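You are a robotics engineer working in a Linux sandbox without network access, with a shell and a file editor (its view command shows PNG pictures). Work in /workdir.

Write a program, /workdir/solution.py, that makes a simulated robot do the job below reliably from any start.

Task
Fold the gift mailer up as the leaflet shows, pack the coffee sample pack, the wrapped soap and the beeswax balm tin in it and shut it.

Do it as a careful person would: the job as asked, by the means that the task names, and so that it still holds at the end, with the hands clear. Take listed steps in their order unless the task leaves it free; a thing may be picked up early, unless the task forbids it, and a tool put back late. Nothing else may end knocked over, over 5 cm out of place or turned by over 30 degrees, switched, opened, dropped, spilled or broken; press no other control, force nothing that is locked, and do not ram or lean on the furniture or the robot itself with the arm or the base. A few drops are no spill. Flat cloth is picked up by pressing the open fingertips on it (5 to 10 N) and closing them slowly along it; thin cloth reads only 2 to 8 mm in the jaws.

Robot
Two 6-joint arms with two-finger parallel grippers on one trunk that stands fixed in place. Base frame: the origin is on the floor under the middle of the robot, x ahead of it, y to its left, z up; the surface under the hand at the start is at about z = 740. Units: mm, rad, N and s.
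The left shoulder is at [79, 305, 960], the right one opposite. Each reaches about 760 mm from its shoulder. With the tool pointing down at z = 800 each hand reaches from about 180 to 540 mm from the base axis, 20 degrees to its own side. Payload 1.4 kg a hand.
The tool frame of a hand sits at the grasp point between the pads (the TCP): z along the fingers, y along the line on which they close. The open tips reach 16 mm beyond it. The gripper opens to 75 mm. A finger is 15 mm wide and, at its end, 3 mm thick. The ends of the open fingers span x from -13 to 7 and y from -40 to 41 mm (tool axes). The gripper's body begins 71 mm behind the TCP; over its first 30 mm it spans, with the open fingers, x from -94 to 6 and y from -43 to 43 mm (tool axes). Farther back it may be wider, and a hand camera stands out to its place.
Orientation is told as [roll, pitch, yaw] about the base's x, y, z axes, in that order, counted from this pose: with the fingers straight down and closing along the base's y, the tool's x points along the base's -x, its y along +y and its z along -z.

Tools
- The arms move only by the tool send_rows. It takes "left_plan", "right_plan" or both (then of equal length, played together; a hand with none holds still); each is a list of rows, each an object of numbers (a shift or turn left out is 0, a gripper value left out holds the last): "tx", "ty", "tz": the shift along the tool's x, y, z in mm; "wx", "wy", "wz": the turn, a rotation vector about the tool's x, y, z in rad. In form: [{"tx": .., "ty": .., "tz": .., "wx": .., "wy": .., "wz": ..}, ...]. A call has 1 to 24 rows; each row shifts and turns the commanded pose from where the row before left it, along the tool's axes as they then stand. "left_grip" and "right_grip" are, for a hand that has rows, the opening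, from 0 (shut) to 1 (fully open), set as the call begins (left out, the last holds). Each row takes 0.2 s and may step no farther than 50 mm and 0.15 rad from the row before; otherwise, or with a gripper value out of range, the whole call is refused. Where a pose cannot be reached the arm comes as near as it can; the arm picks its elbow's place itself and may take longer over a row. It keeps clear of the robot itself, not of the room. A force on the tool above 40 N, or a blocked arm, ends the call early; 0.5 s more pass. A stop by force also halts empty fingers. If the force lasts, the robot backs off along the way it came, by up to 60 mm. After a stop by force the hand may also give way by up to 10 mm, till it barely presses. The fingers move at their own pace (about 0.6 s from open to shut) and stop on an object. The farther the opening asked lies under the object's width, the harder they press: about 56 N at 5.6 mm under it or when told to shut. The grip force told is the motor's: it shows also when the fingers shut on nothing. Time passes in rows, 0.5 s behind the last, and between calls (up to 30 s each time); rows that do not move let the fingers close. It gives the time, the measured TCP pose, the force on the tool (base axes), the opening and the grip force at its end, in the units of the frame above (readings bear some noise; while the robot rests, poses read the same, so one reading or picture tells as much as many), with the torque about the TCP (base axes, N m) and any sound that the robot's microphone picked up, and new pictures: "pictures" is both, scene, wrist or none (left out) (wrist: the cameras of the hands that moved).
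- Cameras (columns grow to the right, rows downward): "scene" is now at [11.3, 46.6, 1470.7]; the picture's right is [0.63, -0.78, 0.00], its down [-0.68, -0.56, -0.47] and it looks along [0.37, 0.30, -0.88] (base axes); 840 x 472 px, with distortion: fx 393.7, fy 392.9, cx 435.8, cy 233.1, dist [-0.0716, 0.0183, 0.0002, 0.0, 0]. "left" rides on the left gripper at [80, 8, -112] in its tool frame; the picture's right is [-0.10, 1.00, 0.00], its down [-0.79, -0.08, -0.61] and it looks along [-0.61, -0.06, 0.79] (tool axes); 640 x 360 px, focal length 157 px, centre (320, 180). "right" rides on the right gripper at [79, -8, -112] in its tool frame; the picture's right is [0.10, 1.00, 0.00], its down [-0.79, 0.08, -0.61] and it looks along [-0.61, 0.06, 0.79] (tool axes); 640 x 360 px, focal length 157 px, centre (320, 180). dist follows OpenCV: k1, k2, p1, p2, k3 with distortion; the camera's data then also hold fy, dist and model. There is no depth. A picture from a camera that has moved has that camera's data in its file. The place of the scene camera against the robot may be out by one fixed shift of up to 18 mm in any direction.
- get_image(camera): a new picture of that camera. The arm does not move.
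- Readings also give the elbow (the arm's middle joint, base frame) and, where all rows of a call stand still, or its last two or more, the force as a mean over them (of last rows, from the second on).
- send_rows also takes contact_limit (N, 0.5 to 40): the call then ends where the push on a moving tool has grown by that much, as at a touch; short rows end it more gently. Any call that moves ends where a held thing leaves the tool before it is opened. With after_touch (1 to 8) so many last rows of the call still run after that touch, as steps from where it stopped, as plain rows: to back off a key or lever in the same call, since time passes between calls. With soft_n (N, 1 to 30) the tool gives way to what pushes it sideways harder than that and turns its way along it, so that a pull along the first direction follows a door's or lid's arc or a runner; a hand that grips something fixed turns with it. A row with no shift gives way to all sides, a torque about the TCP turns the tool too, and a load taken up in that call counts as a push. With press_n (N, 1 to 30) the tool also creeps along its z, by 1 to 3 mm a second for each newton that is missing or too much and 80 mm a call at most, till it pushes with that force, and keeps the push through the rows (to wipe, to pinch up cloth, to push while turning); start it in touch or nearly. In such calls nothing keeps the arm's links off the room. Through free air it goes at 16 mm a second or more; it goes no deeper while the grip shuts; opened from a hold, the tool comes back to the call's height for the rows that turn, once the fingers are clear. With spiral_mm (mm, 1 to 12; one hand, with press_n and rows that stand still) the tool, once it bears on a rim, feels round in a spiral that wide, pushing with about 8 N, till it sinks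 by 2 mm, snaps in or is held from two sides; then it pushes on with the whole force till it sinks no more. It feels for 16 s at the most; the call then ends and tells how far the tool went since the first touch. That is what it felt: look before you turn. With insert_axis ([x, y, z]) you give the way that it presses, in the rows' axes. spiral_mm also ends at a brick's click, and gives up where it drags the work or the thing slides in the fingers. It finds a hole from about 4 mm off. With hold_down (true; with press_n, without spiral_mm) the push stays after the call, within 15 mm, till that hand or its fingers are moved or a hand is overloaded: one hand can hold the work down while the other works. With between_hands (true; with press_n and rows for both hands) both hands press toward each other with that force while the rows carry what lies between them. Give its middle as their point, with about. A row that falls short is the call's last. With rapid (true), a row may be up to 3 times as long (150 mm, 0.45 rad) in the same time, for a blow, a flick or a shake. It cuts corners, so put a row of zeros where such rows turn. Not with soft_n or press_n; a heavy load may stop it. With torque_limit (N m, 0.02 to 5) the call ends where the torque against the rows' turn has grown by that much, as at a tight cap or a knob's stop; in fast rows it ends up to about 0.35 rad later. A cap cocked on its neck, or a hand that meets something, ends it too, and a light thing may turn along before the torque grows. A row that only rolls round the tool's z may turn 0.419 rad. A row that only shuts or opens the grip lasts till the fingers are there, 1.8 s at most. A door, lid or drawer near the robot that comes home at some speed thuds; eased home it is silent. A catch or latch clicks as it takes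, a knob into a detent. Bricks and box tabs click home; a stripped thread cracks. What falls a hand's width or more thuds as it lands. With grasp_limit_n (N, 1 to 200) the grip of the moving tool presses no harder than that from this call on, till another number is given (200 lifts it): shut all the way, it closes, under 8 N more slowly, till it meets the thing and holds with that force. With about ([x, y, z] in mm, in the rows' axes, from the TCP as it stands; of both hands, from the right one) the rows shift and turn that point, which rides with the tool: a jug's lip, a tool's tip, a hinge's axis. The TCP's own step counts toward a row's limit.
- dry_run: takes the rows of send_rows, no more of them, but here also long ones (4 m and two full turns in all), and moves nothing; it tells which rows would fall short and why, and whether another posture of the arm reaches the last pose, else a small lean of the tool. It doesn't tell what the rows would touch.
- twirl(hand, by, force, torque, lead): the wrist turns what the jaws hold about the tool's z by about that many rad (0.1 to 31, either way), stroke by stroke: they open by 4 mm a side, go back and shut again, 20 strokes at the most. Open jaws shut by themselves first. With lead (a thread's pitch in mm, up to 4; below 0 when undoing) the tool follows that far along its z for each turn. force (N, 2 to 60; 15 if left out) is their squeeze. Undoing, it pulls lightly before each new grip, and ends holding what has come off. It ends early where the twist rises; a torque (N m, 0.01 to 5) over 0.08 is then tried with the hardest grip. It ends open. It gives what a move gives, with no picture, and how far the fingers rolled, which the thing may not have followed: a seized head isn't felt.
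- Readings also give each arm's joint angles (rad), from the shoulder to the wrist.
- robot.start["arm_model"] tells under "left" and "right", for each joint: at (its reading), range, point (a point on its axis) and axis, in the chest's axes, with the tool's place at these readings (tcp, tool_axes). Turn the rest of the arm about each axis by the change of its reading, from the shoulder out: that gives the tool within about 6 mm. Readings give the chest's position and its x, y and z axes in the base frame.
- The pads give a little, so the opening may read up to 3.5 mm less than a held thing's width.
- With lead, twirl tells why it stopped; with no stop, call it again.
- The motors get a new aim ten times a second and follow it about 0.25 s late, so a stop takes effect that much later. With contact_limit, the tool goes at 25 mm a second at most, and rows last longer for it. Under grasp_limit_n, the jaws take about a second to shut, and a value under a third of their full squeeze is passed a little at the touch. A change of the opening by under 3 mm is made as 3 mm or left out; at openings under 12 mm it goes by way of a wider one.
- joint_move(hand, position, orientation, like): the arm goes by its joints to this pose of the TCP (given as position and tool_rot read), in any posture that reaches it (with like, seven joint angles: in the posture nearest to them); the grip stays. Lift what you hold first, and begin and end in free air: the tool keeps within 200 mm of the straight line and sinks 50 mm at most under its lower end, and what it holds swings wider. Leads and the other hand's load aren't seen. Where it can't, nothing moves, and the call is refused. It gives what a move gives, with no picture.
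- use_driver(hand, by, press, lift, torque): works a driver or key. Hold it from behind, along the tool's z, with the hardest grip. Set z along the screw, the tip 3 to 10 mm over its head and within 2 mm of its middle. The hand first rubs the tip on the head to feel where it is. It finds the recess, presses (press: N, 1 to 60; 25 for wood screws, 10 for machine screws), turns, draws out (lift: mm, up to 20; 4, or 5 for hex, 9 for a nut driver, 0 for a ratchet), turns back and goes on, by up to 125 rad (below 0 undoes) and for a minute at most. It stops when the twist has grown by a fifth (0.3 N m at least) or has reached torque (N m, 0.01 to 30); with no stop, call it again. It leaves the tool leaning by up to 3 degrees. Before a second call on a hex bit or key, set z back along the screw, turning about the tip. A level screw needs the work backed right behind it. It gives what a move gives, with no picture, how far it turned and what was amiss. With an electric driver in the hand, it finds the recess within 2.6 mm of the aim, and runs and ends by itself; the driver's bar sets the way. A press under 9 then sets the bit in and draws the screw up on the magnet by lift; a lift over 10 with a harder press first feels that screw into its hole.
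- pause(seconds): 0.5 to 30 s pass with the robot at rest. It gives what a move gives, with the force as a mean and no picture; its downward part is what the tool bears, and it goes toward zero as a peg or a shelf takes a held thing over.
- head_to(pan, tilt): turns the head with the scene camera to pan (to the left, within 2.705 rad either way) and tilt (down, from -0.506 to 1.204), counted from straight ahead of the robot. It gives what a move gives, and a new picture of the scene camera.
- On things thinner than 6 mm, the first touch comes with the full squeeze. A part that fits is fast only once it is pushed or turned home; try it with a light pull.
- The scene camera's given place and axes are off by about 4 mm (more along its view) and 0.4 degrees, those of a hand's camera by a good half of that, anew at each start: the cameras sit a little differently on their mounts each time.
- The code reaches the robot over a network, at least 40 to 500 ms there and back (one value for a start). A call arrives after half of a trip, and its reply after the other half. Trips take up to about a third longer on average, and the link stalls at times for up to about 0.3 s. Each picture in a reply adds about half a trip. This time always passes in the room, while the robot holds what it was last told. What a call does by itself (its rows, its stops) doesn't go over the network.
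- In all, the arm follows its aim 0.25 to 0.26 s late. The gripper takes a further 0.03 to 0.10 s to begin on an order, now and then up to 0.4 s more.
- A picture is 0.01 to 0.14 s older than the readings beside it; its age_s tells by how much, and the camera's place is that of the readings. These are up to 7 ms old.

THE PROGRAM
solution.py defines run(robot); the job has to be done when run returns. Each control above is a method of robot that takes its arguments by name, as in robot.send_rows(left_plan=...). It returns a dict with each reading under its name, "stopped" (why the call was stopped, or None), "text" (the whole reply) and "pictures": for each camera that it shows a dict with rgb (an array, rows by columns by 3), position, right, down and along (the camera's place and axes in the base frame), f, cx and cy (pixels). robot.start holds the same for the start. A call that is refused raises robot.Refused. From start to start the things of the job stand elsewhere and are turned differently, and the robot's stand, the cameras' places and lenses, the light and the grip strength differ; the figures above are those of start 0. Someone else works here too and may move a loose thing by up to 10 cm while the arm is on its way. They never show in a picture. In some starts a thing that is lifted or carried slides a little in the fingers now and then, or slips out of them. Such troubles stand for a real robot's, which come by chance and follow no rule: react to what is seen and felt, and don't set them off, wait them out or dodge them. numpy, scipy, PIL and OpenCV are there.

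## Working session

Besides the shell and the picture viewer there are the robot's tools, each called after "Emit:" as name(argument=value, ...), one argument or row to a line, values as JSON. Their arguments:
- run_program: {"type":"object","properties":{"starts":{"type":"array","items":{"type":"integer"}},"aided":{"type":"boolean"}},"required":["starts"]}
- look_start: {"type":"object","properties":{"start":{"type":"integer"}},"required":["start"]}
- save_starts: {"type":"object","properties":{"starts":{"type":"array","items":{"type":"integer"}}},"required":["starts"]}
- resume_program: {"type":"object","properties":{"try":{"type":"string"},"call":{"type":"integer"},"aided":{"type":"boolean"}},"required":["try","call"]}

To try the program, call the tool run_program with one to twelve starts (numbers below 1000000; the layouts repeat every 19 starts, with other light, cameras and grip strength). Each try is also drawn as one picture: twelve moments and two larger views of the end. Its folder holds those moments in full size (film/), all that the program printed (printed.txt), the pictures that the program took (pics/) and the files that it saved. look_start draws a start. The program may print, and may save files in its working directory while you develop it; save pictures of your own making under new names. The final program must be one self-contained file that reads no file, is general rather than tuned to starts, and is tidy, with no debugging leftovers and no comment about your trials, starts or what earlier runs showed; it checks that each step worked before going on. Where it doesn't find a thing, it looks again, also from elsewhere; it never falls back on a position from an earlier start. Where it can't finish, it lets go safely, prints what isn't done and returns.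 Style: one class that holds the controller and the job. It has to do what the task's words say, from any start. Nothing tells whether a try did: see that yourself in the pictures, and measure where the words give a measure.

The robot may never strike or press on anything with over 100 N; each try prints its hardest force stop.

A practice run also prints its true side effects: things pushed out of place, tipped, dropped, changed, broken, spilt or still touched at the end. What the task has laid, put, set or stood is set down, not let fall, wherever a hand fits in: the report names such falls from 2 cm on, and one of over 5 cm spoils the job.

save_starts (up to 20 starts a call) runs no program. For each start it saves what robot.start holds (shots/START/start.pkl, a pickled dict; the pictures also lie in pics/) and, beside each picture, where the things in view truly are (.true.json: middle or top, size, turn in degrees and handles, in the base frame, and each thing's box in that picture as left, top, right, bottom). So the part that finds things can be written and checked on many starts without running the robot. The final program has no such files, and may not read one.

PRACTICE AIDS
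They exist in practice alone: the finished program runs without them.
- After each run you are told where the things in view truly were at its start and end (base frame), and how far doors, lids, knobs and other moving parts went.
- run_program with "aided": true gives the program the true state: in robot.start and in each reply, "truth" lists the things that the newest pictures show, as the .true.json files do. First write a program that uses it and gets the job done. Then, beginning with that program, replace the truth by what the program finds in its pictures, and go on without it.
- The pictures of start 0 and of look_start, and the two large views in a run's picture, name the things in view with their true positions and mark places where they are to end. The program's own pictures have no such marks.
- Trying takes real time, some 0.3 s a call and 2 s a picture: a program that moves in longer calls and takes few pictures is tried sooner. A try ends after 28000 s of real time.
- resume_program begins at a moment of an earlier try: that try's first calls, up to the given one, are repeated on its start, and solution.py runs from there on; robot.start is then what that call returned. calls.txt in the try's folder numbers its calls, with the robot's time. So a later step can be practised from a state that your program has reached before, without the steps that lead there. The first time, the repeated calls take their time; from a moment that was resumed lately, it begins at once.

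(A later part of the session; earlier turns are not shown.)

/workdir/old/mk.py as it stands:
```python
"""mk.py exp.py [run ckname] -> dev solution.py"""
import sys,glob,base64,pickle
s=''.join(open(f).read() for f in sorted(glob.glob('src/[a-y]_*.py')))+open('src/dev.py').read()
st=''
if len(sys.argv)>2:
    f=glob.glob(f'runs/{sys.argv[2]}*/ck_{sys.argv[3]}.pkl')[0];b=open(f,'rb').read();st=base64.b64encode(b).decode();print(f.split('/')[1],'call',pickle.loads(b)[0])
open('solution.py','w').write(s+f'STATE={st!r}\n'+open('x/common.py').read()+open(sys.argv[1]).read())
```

```bash
cd /workdir && ls && wc -l src/*.py && cat src/i_shut.py
```

```text
L.py
cam.py
dry.py
dv.py
e1.py
e10.py
e2.py
e3.py
e4.py
e5.py
e6.py
e7.py
e8.py
e9.py
err.py
err2.py
fit0.py
fitguard.py
fr.py
fr2.py
fs.py
g.sh
geo.py
guard.npy
guard_data.pkl
kin.py
kin17.pkl
lay.py
lg.sh
lib0.py
lib1.py
mk.py
mont.py
off.py
old
pics
pk.sh
plot.py
runs
sh.py
shots
show.py
solution.py
src
src_102
start0
sub.py
t1.py
t10.py
t11.py
t12.py
t13.py
t14.py
t15.py
t16.py
t17.py
t18.py
t19.py
t2.py
t20.py
t21.py
t22.py
t23.py
t24.py
t25.py
t26.py
t27.py
t28.py
t29.py
t3.py
t30.py
t31.py
t32.py
t33.py
t34.py
t35.py
t36.py
t37.py
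t38.py
t39.py
t4.py
t40.py
t41.py
t42.py
t43.py
t44.py
t45.py
t5.py
t6.py
t7.py
t8.py
t9.py
tk.py
tr.sh
v
x
y
   234 src/a_head.py
   136 src/b_kin.py
   247 src/c_sight.py
   169 src/d_find.py
    52 src/dev.py
   159 src/e_motion.py
   160 src/f_place.py
    97 src/f_room.py
   253 src/g_fold.py
   115 src/h_pack.py
   140 src/i_shut.py
    98 src/y_job.py
     4 src/z_run.py
  1864 total

    # ---- Shutting

    def on_lid(self, panel, x, y, gap, lid, tuck=0.):
        return self.on_panel(panel, x, y, gap, {'back wall': 90, 'lid': lid, 'tuck flap': tuck})

    def astride(self, lid, tuck, tilt, opening, push=0., press=0., slack=0., up=0., x=0.):
        """The open fingers over the corner of lid and tuck flap: one pushes on the flap, one presses on the lid."""
        corner, into_lid = self.on_lid('lid', x, 196.8 + CARD / 2, 0, lid)
        into_flap = turned(X, tuck) @ into_lid
        radius = (opening - slack) * cos(lid - tilt) / sin(max(tuck, 90))
        return (corner + radius * np.cross(into_flap, X) + turned(X, tilt) @ vec(0, opening / 2, 2 + up),
                turned(X, tilt) @ attitude(0, 42), push * into_flap + press * into_lid)

    def take_tuck(self):
        """Pinches the creased tuck flap with the right hand and presses the mailer down by it."""
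        def way(lid, back=0.):
            tuck = self['tuck flap']
            tool = turned(X, lid + tuck) @ attitude(0, 48)
            return self.on_lid('tuck flap', 40, 196.8 + 24, -CARD / 2, lid, tuck)[0] - back * tool[:, 2], tool

        self.move('right', way(0, 100), grip=50, grasp_limit_n=200)
        self.look('right')
        self.steer('right', *way(self['lid'] + self['back wall'] - 90), step=20)
        self.grip('right', 0)
        self.wait(.5)
        if not 1 < self.reading['right_opening'] < 6:
            raise Setback('the tuck flap is not in the fingers')
        holder = *way(0), -4.5 * UP
        self.steer('right', *holder, step=8, within=3)
        self.expect('back wall', 89, 3)
        self.expect('lid', 1, 3)
        return holder

    def fold_wing(self, side):
        """Sweeps a wing of the lid in, far enough for it to spring back to square."""
        hand, other = hands(side)

        def way(angle, gap=4., push=None, back=0.):
            along, across = vec(side * cos(angle), -sin(angle), 0), vec(side * sin(angle), cos(angle), 0)
            tool = (turned(UP, -side * np.clip(angle - 110, 0, 40) / 2)
                    @ attitude(90 - 90 * side, side * (60 + .3 * np.clip(angle - 100, 0, 40))))
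            return (vec(side * 77.5, 48, 98) + 31 * along + gap * across - back * tool[:, 2], tool,
                    -(1.5 + angle / 90 if push is None else push) * across)

        holder = self.take_lid(side) if side > 0 else self.take_tuck()
        start = max(self[f'{hand} lid wing'] - 10, 0)
        self.move(hand, way(start, 20, 0, 80), grip=0)
        self.look(hand, shift=4)
        self.move(hand, way(start, 20, 0), step=30)
        self.steer(hand, *way(start, 14, 0))
        self.expect(f'{hand} lid wing', 88, 10)
        self.follow(hand, way, [(start,), (156,)], holder)
        self.wait(4)
        self.move(hand, way(125, 4, 1.5), way(100, 4, .3), way(85, 8, 0), way(85, 20, 0), step=15)
        self.move(other, holder)
        self.move(hand, way(85, 20, 0, 70), step=30)
        if side > 0:
            self.drop_lid(side)
        else:
            self.move(other, holder[:2])
            self.grip(other, 40)
            self.move(other, (holder[0] - 90 * holder[1][:, 2], holder[1]))

    def crease_tuck(self):
        """Bends the tuck flap over, so that later it yields before the lid does."""
        def way(tuck, up=0., push=None):
            push = min(tuck / 10 - 1, 2.9 + tuck / 45) if push is None else push
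            return self.astride(2, tuck, 4, 36, push, 0, np.interp(tuck, (95, 105), (5, 2)), up, 25)

        holder = self.take_lid(1)
        start = max(self['tuck flap'] - 5, 20)
        point, tool, _ = way(start)
        self.move('right', (point + (90, 16, 9), tool), grip=36)
        self.look('right', shift=4)
        self.move('right', (point + (0, 16, 4), tool), step=25)
        self.steer('right', point + (0, 10, 4), tool)
        self.expect('tuck flap', 72, 10)
        self.follow('right', way, [(start,), (121,)], holder, boost=4)
        self.wait(3)
        self.move('right', way(95, 0, 2.5), way(70, 0, .3), way(58, 8, 0), step=15)
        self.move('left', holder)
        point, tool, _ = way(58, 14)
        self.move('right', (point, tool), (point + (90, 0, 20), tool), step=30)
        self.drop_lid(1)

    def shut(self):
        """Swings the lid down and presses it home, more than once if a wing has caught on one of the goods."""
        def way(lid, tilt, press, gap=3.):
            point, into_lid = self.on_lid('lid', 0, 101.9 + 70, gap, lid)
            return point, turned(X, tilt) @ attitude(0, 42), press * into_lid

        spot, grasp, _ = holder = vec(-85, -5, 56), facing(-1, 30, 22), vec(2, 0, -14)
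        self.move('left', (spot + (-50, -30, 120), grasp), (spot + (-10, -10, 50), grasp), grip=0, step=30)
        self.look('left')
        self.steer('left', spot + 8 * UP, grasp, step=25)
        self.move('left', (spot, grasp, -3 * UP), holder, step=8)
        if self['lid'] < 62:
            self.swing_lid(holder)
            self.move('right', way(68, 30, 2.5), way(69, 15, 3), pad=-15.5, step=8)
        else:
            self.move('right', way(self['lid'], 10, 0, 110), way(self['lid'], 10, 0, 20), pad=-15.5, grip=31, step=30)
        for _ in range(3):
            if self.follow('right', way, [(69, 15, 3), (78, 0, 5), (90, -8, 7)], holder, .5, -15.5, 6):
                break
            self.move('right', way(75, 5, 0, 12), pad=-15.5, step=12)
        self.move('right', way(91, -8, 12), pad=-15.5, step=8)
        self.wait(8)
        angle = 90 - max(self.tip('right', -15.5)[2] - 60, 0)       # the lid's top lies some 55 mm high when it is home
        self.move('right', way(90, -8, 0), way(90, -8, 0, 25), (vec(60, -20, 165), attitude(0, 42)), pad=-15.5, step=15)
        self.move('left', (spot, grasp), (spot + 20 * UP, grasp), (spot + (-50, -30, 120), grasp), step=15)
        self.expect('lid', angle, 3)
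        self.expect('tuck flap', 178 - angle, 5)
        self.home = angle > 88

    def swing_lid(self, holder):
        """Keeps the tuck flap bent under while it swings the lid down, till the flap is behind the front wall."""
        def bent(lid, tuck, tilt, flap_moment, lid_moment):
            radius = 31 * cos(lid - tilt) / sin(tuck)
            lever = 95 - 31 * sin(lid - tilt) + radius * cos(tuck)
            push = flap_moment / radius
            return self.astride(lid, tuck, tilt, 31, push, max(lid_moment - push * (radius + 95 * cos(tuck)), 0) / lever)

        def over(tuck, push=0., up=0.):
            return self.astride(lid, tuck, 4 + lid / 2.2, 40, push, slack=8, up=up)

        lid = max(self['lid'] + self['back wall'] - 90, 0)
        point, tool, _ = over(self['tuck flap'], up=12)
        self.move('right', (point + (60, 0, 50), tool), grip=40)
        self.look('right', shift=3)
        start = self['tuck flap'] - 6
        self.steer('right', *over(self['tuck flap'], up=12))
        if not self.follow('right', over, [(start, 0), (max(start + 8, 80), 1), (max(start + 12, 95), 2.8), (111, 4.3)],
                           holder, .5):
            raise Setback('the tuck flap does not bend under')
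        self.grip('right', 31)
        knots = np.array([(1, 112, 4, 150, 20), (15, 112, 8, 150, 60), (45, 112, 25, 150, 110), (67, 110, 40, 145, 145)])
        self.expect('lid', 45, 20)
        if not self.follow('right', bent, knots[np.searchsorted(knots[1:, 0], lid):], holder, .5):
            raise Setback('the lid does not swing down')
```

```bash
cd /workdir && cat y/base.py y/main.py mk.py tr.sh lg.sh
```

```text
def _look(s,*c,**k):
    try: return MailerJob.look(s,*c,**k)
    finally: print(' look',s.robot.n,*[x[0] for x in c],f'{s.share:.2f}',s.tstr())
def _survey(s,*a):
    try: return MailerJob.survey(s,*a)
    finally:
        d=max(np.linalg.norm(s.forward(h,s.joints(h))[0]-s.forward(h,s.aim[h])[0]) for h in HANDS)
        print(' survey',s.robot.n,f'{s.share:.2f}',s.tstr(True),f'DRIFT {d:.0f}' if d>12 else '')
def _explain(s,*a): s.share=MailerJob.explain(s,*a);return s.share
def _recon(s,*a): s.share=MailerJob.reconsider(s,*a);return s.share
Dev.reconsider=_recon
def _solve(s,hand,*way,pad=0.):
    s.robot.ways.append((s.stage,s.robot.n,hand,way,pad));return MailerJob.solve(s,hand,*way,pad=pad)
Dev.look=_look;Dev.survey=_survey;Dev.explain=_explain;Dev.solve=_solve;Dev.share=0;Dev.done=-1
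def _play(s,paths,*a,**k):
    MailerJob.play(s,paths,*a,**k)
    if s.peek:
        d=s.robot.get_image(camera='scene');T=s.robot.fresh;b=s.true_box()
        print('  peek',s.robot.n,*[f'{h[0]} {s.tip(h).round()}' for h in paths],b.round() if b is not None else '',f"tilt {T['gift mailer']['tilt']}" if 'gift mailer' in T and T['gift mailer']['tilt'] else '',*[f"{short(n)}={T[n]['now']:.0f}" for n in CREASES if n in T and abs(T[n]['now'])>1.5])
Dev.play=_play;Dev.peek=False
def _note(s,r):
    MailerJob.note(s,r)
    with open('trace.txt','a') as f: f.write(f"{s.robot.n} l {s.tip('left').round()} r {s.tip('right').round()} {r['left_opening']} {r['right_opening']} {r['left_force']} {r['right_force']}\n")
Dev.note=_note
def _follow(s,hand,*a,**k):
    r=MailerJob.follow(s,hand,*a,**k)
    if not r: print('follow short',s.robot.n,hand,s.tip(hand).round())
    return r
def _locate(s,name,shot,radius):
    r=MailerJob.locate(s,name,shot,radius);print('locate',name,shot['name'],r,s.to_box(s.goods[name][0]).round(),round(s.goods[name][1]-s['box'][2]));return r
def _shove(s,*a):
    print('shove',s.robot.n,np.round(a),np.round(s.board[0]),round(np.angle(s.board[1],True)),np.round(s.displaced));return MailerJob.shove(s,*a)
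Dev.follow=_follow;Dev.locate=_locate;Dev.shove=_shove
def main(j):
    j.__dict__.setdefault('packed',set());j.__dict__.setdefault('tries',collections.Counter());j.__dict__.setdefault('count',0)
    if j.done>=0 and not j.__dict__.get('overview'): sh=j.robot.start;c=dict(name='scene',place=vec(0,0,1400),axes=np.diag([1.,-1,-1]));j.overview=c,j.gaze(c)
    try:
        if j.done<0: j.get_ready();j.done=0
        while True:
            i,st=next(((i,st) for i,st in enumerate(j.steps()) if not st[1]),(99,None))
            if i>=STOP: break
            j.stage=st[0];j.peek=i+1 in PEEK;print('--',st[0]);j.advance()
            j.done=next((i for i,st in enumerate(j.steps()) if not st[1]),16)
            j.check(str(j.robot.n))
        print('DONE',j.robot.n,j.reading['t'],{k:v for k,v in j.tries.items() if v>1})
    except Setback as e: print('NOT DONE',e)
PEEK=()
"""mk.py exp.py STOP [run ckname] -> dev solution.py"""
import sys,glob,base64,pickle
s=''.join(open(f).read() for f in sorted(glob.glob('src/[a-y]_*.py')))
st=''
if len(sys.argv)>3:
    f=glob.glob(f'runs/{sys.argv[3]}*/ck_{sys.argv[4]}.pkl')[0];b=open(f,'rb').read();st=base64.b64encode(b).decode();print(f.split('/')[1],'call',pickle.loads(b)[0])
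open('solution.py','w').write(s+f'\nSTOP={sys.argv[2]}\nSTATE={st!r}\n'+open('src/dev.py').read().replace('exec(DEVX)',open(sys.argv[1]).read()))
compile(open('solution.py').read(),'solution.py','exec')
#!/bin/bash
# tr.sh RUN START a b: compact trace
awk -v a=$3 -v b=$4 '$1>=a&&$1<=b' runs/$1_start$2/trace.txt | tr -s ' ' | sed 's/\. / /g; s/\.\]/]/g; s/\[ /[/g; s/ 0.0 0.0 / /; s/,//g' | cut -c1-${5:-100}
#!/bin/bash
# lg.sh RUN START [from-pattern]: condensed log
awk -v p="${3:-.}" '$0~p{f=1} f' runs/$1_start$2/dev.txt | grep -v "^== check\|^locate\|^tips\|held thing" | awk '!/^ look/ || /\(/ || /tilt/ || / 0\.[0-7]/' | sed 's/box \[ */[/; s/err \[[^]]*\]//; s/\.\( \|\]\)/\1/g' | tr -s ' ' | cut -c1-${4:-150}
```

```bash
cd /workdir && cat src/a_head.py src/b_kin.py
```

```text
"""Folds the gift mailer, packs the three goods and shuts the lid. Units: mm, N, s and, unless told, degrees."""
import collections
import contextlib
import functools
import itertools

import cv2
import numpy as np
from scipy.spatial.transform import Rotation

HANDS = ('left', 'right')
JOINTS = [0, 1, 3, 4, 5, 6]                          # the readings' third joint is a dummy
STIFFNESS = np.array([80., 80, 80, 10, 10, 10])      # N m per rad
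PLATFORM = (155, 880)                                # x and z of the front edge of the robot's own platform
TABLE = 740.
CARD = 2.7
TIP = 16.
MAP = (550, 100, 4.)                                 # middle of the map of the table, and size of its cells
CELL = 3.                                            # size of the cells of a chart of edges
X, Y, UP = np.eye(3)
AXES = [np.array(v) / np.linalg.norm(v) for v in itertools.product((-1, 0, 1), repeat=3) if any(v)]

# The blank, in its own frame: x to the right, y towards the lid, z up from the table.
# name: (parent, point on the crease, crease axis, outline)
EAR = [(85.3, 100), (105, 98.5), (130.3, 83.2), (130.3, 55.8), (126, 51.8), (85.3, 51.8)]
WING = [(77.5, 105), (88, 107), (97, 112.5), (106, 122.5), (114, 133.5), (122, 146), (122, 174.8), (77.5, 190.7)]
PANELS = {
    'base': (None, (0, 0), (1, 0), [(-88.2, -49), (88.2, -49), (88.2, 49), (-88.2, 49)]),
    'front wall': ('base', (0, -49), (-1, 0), [(85.3, -49), (85.3, -101.7), (10.3, -101.7), (7.2, -94.5), (0, -91.5),
                                               (-7.2, -94.5), (-10.3, -101.7), (-85.3, -101.7), (-85.3, -49)]),
    'back wall': ('base', (0, 49), (1, 0), [(85.3, 49), (85.3, 101.9), (-85.3, 101.9), (-85.3, 49)]),
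    'lid': ('back wall', (0, 101.9), (1, 0), [(78, 101.9), (78, 196.8), (-78, 196.8), (-78, 101.9)]),
    'tuck flap': ('lid', (0, 196.8), (1, 0), [(73, 196.8), (73, 227), (70, 235), (63, 241), (54, 243.7), (-54, 243.7),
                                              (-63, 241), (-70, 235), (-73, 227), (-73, 196.8)]),
    **{f'{side} {name}': (parent.format(side), (s * x, 0), (0, -s), [(s * u, v) for u, v in outline])
       for side, s in (('left', -1), ('right', 1)) for name, parent, x, outline in (
           ('front ear', 'front wall', 85, [(u, -v) for u, v in EAR]),
           ('back ear', 'back wall', 85, EAR),
           ('lid wing', 'lid', 77.5, WING),
           ('outer wall', 'base', 88.2, [(88.2, -49.8), (141.4, -49.8), (141.4, 49.8), (88.2, 49.8)]),
           ('wall top', '{} outer wall', 141.4, [(141.4, -45.8), (148.1, -45.5), (148.1, 45.5), (141.4, 45.8)]),
           ('inner wall', '{} wall top', 148.1, [(148.1, -45.5), (200, -43.2), (200, 43.2), (148.1, 45.5)]))}}
CREASES = list(PANELS)[1:]
SET = 78                                             # an ear or a wing that rests farther in than this is folded
LOCKED = {'outer wall': 90, 'wall top': 83, 'inner wall': 97, 'front ear': 90, 'back ear': 90}

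# Colours are told as tones: brightness, red over blue and green over blue, on a log scale.
KRAFT = np.array([0, .65, .55])
THICK = 17.                                          # height of each of the goods
BOARD = (260, 110, 8)
# name: (length and width, weights and bias that take its tones to 1 and others to 0, place in the mailer, and the
# bearing of the hand's camera and the hand's lean across the grip when it is set down there)
GOODS = {'coffee sample pack': ((70, 45), (-.35, 2.5, -2.9, -.35), (-44, 6), (270, 9)),
         'wrapped soap': ((54, 36), (0, -2.5, 5, -2.4), (49, 8), (270, -10)),
         'beeswax balm tin': ((40, 40), (1.2, -3, -3, 3.9), (5, -4), (0, -12))}

# Poses (x, y, yaw) of the mailer at which the arms reach all that a stage needs: the best one, the least and the most;
# places round the mailer, as x + iy, where the fingers come down in that stage; and how the creases stand at its start.
STATIONS = {'walls': ((372, 175, 7), (328, 150, 2), (395, 235, 11), (30 - 125j,), {}),
            'sides': ((408, 185, -86), (395, 150, -90), (420, 235, -82), (-225, 225), {'front wall': 85, 'back wall': 85}),
            'packing': ((412, 90, -84), (400, 65, -87), (422, 130, -80), (-30 - 60j, 30 - 60j),
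                        {crease: 90 for crease in CREASES if 'ear' in crease or 'wall' in crease})}

# What is estimated from the pictures, with the spread that it has at first.
UNKNOWNS = {
    'box': [10, 10, 4],                              # x, y and yaw of the mailer's base
    'table': [2],                                    # how far the table's top lies above TABLE
    'left': [1.8] * 6, 'right': [1.8] * 6,           # true joint angles less their readings
    'scene camera': [9, 9, 9, .4, .4, .4],           # shift and turn of each camera, in its own axes
    'left camera': [1.3, 1.3, 2, .2, .2, .2], 'right camera': [1.3, 1.3, 2, .2, .2, .2],
    **{name: [.3] for name in CREASES}}
ENDS = np.cumsum([len(spreads) for spreads in UNKNOWNS.values()])
SLOT = {name: slice(end - len(UNKNOWNS[name]), end) for name, end in zip(UNKNOWNS, ENDS)}

# Spheres (link, x, y, z, radius) round the arm in its neutral posture, from the TCP.
NEUTRAL = np.array([0, 0, np.pi / 2, np.pi / 2, np.pi / 2, 0])
SPHERES = np.array([
    [5, -91, 0, 123, 8], [5, -42, -1, 122, 4], [5, 44, 0, 156, 34], [5, 12, 47, 2, 6], [5, 21, 47, 27, 3],
    [5, -1, 59, 59, 7], [5, 59, 67, 59, 3], [5, 88, 57, 57, 9], [5, -1, 30, 94, 2], [5, 93, 15, 96, 5],
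    [5, 10, -36, -18, 7], [5, -9, -33, 9, 5], [5, 9, -65, 61, 4], [5, 37, -47, 50, 5], [5, 86, -59, 60, 9],
    [5, 6, -40, 88, 2], [5, 89, -23, 74, 8], [4, 85, -1, 164, 30], [3, 115, -1, 161, 32], [3, 113, -1, 183, 33],
    [3, 53, -1, 224, 48], [2, 57, 23, 247, 26], [2, 41, -1, 236, 45], [2, -14, -6, 225, 28], [2, -64, 4, 234, 29],
    [2, -153, -3, 240, 26]], float)
# Corners, in tool axes, of the +y finger when it is shut and of the gripper's body.
FINGER = np.array([(x, y, z) for z, back, thick in ((16, -5, 3), (-34, -49, 18), (-50, -94, 24), (-71, -94, 28))
                   for x in (7, back) for y in (0, thick)], float)
BODY = np.array([(x, y, z) for x in (7, -94) for y in (-50, 50) for z in (-71, -150)], float)
BRACKET = np.array([(x, y, z) for x in (7, 105) for y in (-28, 28) for z in (-85, -140)], float)


def vec(*v):
    return np.array(v, float)


def level(points):
    """Points as seen from above: x + iy."""
    return points @ (1, 1j, 0)


def solid(places, z=0.):
    return np.stack(np.broadcast_arrays(np.real(places), np.imag(places), z), -1)


def unit(v):
    return v / np.maximum(np.linalg.norm(v, axis=-1, keepdims=True), 1e-9)


def capped(v, most):
    return v * min(1, most / max(np.linalg.norm(v), 1e-9))


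def sin(degrees):
    return np.sin(np.radians(degrees))


def cos(degrees):
    return np.cos(np.radians(degrees))


def rotation(axis, angle):
    """Rotation matrix about a unit axis, by an angle in rad."""
    k = np.array([[0, -axis[2], axis[1]], [axis[2], 0, -axis[0]], [-axis[1], axis[0], 0]])
    return np.eye(3) + np.sin(angle) * k + (1 - np.cos(angle)) * k @ k


def turned(axis, degrees):
    return rotation(axis, np.radians(degrees))


def rotvec(matrix):
    return Rotation.from_matrix(matrix).as_rotvec()


def attitude(camera, lean_x=0., lean_y=0.):
    """Axes of a tool that points down, its camera towards that bearing, its top leaning so along x and y."""
    lean = Rotation.from_rotvec(np.radians([-lean_y, lean_x, 0])).as_matrix()
    return lean @ turned(UP, camera) @ np.diag([1., -1, -1])


def leaning(camera, lean):
    """Axes of a tool whose camera is towards that bearing and whose top leans the same way."""
    return attitude(camera, lean * cos(camera), lean * sin(camera))


def facing(side, outward, forward):
    """Axes of a tool whose camera is at the mailer's front and whose top leans so to that side and to the front."""
    return attitude(270, side * outward, -forward)


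def hands(side):
    """The hand that works on that side of the mailer (1: right, -1: left), and the other one."""
    return HANDS[::-side]


def arc(x, end, angle, radius):
    """A point of the front (end -1) or back wall (end 1), so far from its crease, when it is raised to this angle."""
    return vec(x, end * (49 + radius * cos(angle)), CARD / 2 + radius * sin(angle))


def panel_frames(angles):
    """Rotation and shift that take each panel from the flat blank to where these crease angles put it."""
    frames = {'base': (np.eye(3), np.zeros(3))}
    for name in CREASES:
        parent, point, axis, _ = PANELS[name]
        turn, shift = frames[parent]
        pivot = vec(*point, CARD / 2)
        fold = turned(vec(*axis, 0), angles.get(name, 0.))
        frames[name] = turn @ fold, shift + turn @ (pivot - fold @ pivot)
    return frames


def project(camera, points):
    """Pixels and depths of points in the base frame."""
    local = (points - camera['place']) @ camera['axes'].T
    flat = local[..., :2] / np.maximum(local[..., 2:], 1)
    square = np.minimum((flat ** 2).sum(-1, keepdims=True), 3)
    k1, k2 = camera['dist'][:2]
    return flat * (1 + k1 * square + k2 * square ** 2) * camera['focal'] + camera['centre'], local[..., 2]


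def onto(camera, points, height):
    """Where the camera's rays through the points meet the level plane at that height."""
    rays = points - camera['place']
    return camera['place'] + rays * (height - camera['place'][2]) / np.minimum(rays[..., 2:], -1)


def peak(scores):
    """The highest of a square array's values, and its place counted from the middle."""
    index = np.unravel_index(scores.argmax(), scores.shape)
    return scores[index], np.array(index) - len(scores) // 2


def overlay(ridges, points, directions, weights):
    """Slides an outline over a chart of edges. Tells the best score and its shift; places are complex numbers."""
    half = int(np.abs(points).max(initial=0) / CELL) + 1
    normals = -weights * (directions / np.maximum(np.abs(directions), 1e-9)) ** 2
    template = np.zeros((2 * half + 1, 2 * half + 1, 2), np.float32)
    cells = np.round(np.array([points.real, points.imag]) / CELL).astype(int) + half
    np.add.at(template, tuple(cells), np.c_[normals.real, normals.imag])
    score, place = peak(cv2.matchTemplate(ridges, template, cv2.TM_CCORR))
    return score, CELL * complex(*place)


def rectangle(length, width):
    """Its corners, as complex numbers."""
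    return np.array([complex(x * length, y * width) / 2 for x in (-1, 1) for y in (-1, 1)])


def board_rim():
    """Points round the board in its own frame, and the side that each lies on, as complex numbers."""
    corners = rectangle(*BOARD[:2])[[0, 1, 3, 2]]
    return np.linspace(corners, np.roll(corners, 1), 50, False).ravel(), np.tile(np.roll(corners, 1) - corners, 50)


def paint(image, points, value):
    """Fills the hull of points whose real part is the row and whose imaginary part is the column."""
    cv2.fillConvexPoly(image, cv2.convexHull(np.int32(np.c_[points.imag, points.real] * 16)), value, shift=4)


def sampled(image, pixels):
    """The image's values at a two-dimensional array of pixels."""
    return cv2.remap(image, pixels.astype(np.float32), None, cv2.INTER_LINEAR, borderMode=cv2.BORDER_REPLICATE)


PARKED = {'left': (vec(230, 540, 1010), attitude(225, -12, -12)),
          'right': (vec(230, -520, 1010), attitude(135, -12, 12))}
PANS = (.25, .6, -.1)                                # of the head, in rad
WATCHING = {'left': (vec(370, 440, 995), attitude(180, -8)), 'right': (vec(370, -70, 995), attitude(180, -8))}


class Setback(Exception):
    """Something went wrong; the step may be tried again."""


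class MailerJob:
    """Drives the arms and does the job. Poses are those of a fingertip, in the frame of the mailer's base."""

    def __init__(self, robot):
        self.robot = robot
        self.troubles = Setback, robot.Refused
        self.reading = robot.start
        self.chain = {hand: self.read_chain(robot.start['arm_model'][hand]) for hand in HANDS}
        for hand in HANDS:
            self.chain[hand]['neutral'] = self.forward(hand, NEUTRAL)
        self.mount = {hand: self.read_mount(hand) for hand in HANDS}
        self.aim = {hand: self.joints(hand) for hand in HANDS}  # commanded joint angles
        self.state = np.zeros(ENDS[-1])
        self.covariance = np.diag(np.concatenate(list(UNKNOWNS.values())) ** 2)
        self.random = np.random.default_rng(0)
        self.trace_blank()
        self.cast = {}                                          # what each camera adds to the tones
        self.goods = {}                                         # middle of each one's top, and bearing of its length
        self.board = self.overview = None
        self.free = {}                                          # maps of the distance to the other things
        self.roomy = False
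        self.displaced = 0j                                     # how far the board has been slid
        self.clicks = 0
        self.locked = set()                                     # side walls that have clicked
        self.packed = set()
        self.home = False                                       # whether the lid was felt to go all the way down
        self.tries = collections.Counter()

    # ---- What is known

    def __getitem__(self, name):
        values = self.state[SLOT[name]]
        return values[0] if len(values) == 1 else values.copy()

    def expect(self, name, value, spread):
        """Forgets what was known of an unknown and takes it to lie near this value."""
        self.state[SLOT[name]] = value
        self.covariance[SLOT[name]] = self.covariance[:, SLOT[name]] = 0
        self.doubt(name, spread)

    def doubt(self, name, spread):
        index = np.arange(len(self.state))[SLOT[name]]
        self.covariance[index, index] += np.square(spread)

    def frames(self):
        return panel_frames({name: self[name] for name in CREASES})

    def on_panel(self, panel, x, y, gap, angles):
        """A point so far off the outside of a panel when the creases are at these angles, and the way into it."""
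        turn, shift = panel_frames(angles)[panel]
        return turn @ vec(x, y, -gap) + shift, turn[:, 2]

    def heading(self):
        return turned(UP, self['box'][2])

    def to_world(self, point):
        return vec(*self['box'][:2], TABLE + self['table']) + np.asarray(point, float) @ self.heading().T

    def to_box(self, point):
        return (np.asarray(point, float) - self.to_world((0, 0, 0))) @ self.heading()

    # ---- Kinematics

    def read_chain(self, model):
        chest = vec(0, 0, self.reading['chest position'][2])
        axes = np.array(model['axis'], float)[JOINTS]
        u, _, v = np.linalg.svd(np.array(model['tool_axes']).T)
        return dict(at=np.array(model['at'])[JOINTS], limits=np.array(model['range'])[JOINTS],
                    points=np.array(model['point'])[JOINTS] + chest, tcp=np.array(model['tcp']) + chest,
                    axes=unit(axes), tool=u @ v)

    def read_mount(self, hand):
        """Place and axes of a hand's camera in its tool frame."""
        tcp, tool = self.forward(hand, self.joints(hand))[:2]
        picture = self.reading['pictures'][hand]
        return (picture['position'] - tcp) @ tool, np.array([picture[k] for k in ('right', 'down', 'along')]) @ tool

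    def forward(self, hand, q):
        """TCP, tool axes, and a point on and the direction of every joint axis."""
        chain = self.chain[hand]
        turn, shift, points, axes = np.eye(3), np.zeros(3), [], []
        for point, axis, change in zip(chain['points'], chain['axes'], q - chain['at']):
            points.append(turn @ point + shift)
            axes.append(turn @ axis)
            step = rotation(axis, change)
            turn, shift = turn @ step, shift + turn @ (point - step @ point)
        return turn @ chain['tcp'] + shift, turn @ chain['tool'], np.array(points), np.array(axes)

    def inverse(self, hand, tcp, tool):
        """Joint angles for a pose, elbow up, and how many degrees are left to the nearest limit (below 0: too far)."""
        origin, _, points, axes = self.chain[hand]['neutral']
        middle = vec(points[5, 0], points[0, 1], points[4, 2])          # where the last two axes meet
        wrist = tcp - tool @ ((origin - middle) * (-1, 1, -1)) - points[0]
        bearing = np.arctan2(wrist[1], wrist[0])
        back = rotation(UP, -bearing)
        wrist, tool = back @ wrist + points[0], back @ tool
        pitch, swing = np.arctan2(-tool[0, 2], -tool[2, 2]), np.arcsin(np.clip(tool[1, 2], -1, 1))
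        spin = rotation(X, -swing) @ rotation(Y, -pitch) @ tool
        upper, fore, span, last = (complex(v[2], v[0]) for v in (
            points[2] - points[1], points[3] - points[2], wrist - points[1], middle - points[3]))
        span -= last * np.exp(1j * pitch)
        cosine = (abs(span) ** 2 - abs(upper) ** 2 - abs(fore) ** 2) / (2 * abs(upper) * abs(fore))
        elbow = np.arccos(np.clip(cosine, -1, 1)) - np.angle(fore / upper)
        shoulder = np.angle(span / (upper + fore * np.exp(1j * elbow)))
        q = NEUTRAL + vec(bearing * axes[0, 2], shoulder, elbow, pitch - shoulder - elbow, swing * axes[4, 0],
                          np.arctan2(-spin[0, 1], spin[1, 1]) * axes[5, 2])
        limits = self.chain[hand]['limits']
        return q, min(np.degrees(np.minimum(q - limits[:, 0], limits[:, 1] - q).min()), 200 * (.98 - cosine))

    def joints(self, hand):
        """The joint angles as they read, from the finer reading of the tool's pose."""
        tool = Rotation.from_euler('xyz', self.reading[hand + '_tool_rot']).as_matrix() @ np.diag([-1., 1, -1])
        return self.inverse(hand, np.array(self.reading[hand + '_position']), tool)[0]

    def posture(self, hand):
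        """The joint angles as they truly are."""
        return self.joints(hand) + np.radians(self[hand])

    def spheres(self, hand, q):
        origin, _, points, axes = self.chain[hand]['neutral']
        turn, shift, centres = np.eye(3), np.zeros(3), np.zeros((len(SPHERES), 3))
        for link, (point, axis, change) in enumerate(zip(points, axes, q - NEUTRAL)):
            step = rotation(axis, change)
            turn, shift = turn @ step, shift + turn @ (point - step @ point)
            mine = SPHERES[:, 0] == link
            centres[mine] = (origin + SPHERES[mine, 1:4]) @ turn.T + shift
        return centres

    def arm_gap(self, left, right):
        distance = np.linalg.norm(self.spheres('left', left)[:, None] - self.spheres('right', right), axis=2)
        return (distance - SPHERES[:, 4] - SPHERES[:, 4][:, None]).min()

    def platform_gap(self, hand, q):
        centres = self.spheres(hand, q)
        return (np.linalg.norm(np.maximum(centres[:, [0, 2]] - PLATFORM, 0), axis=1) - SPHERES[:, 4]).min()
```

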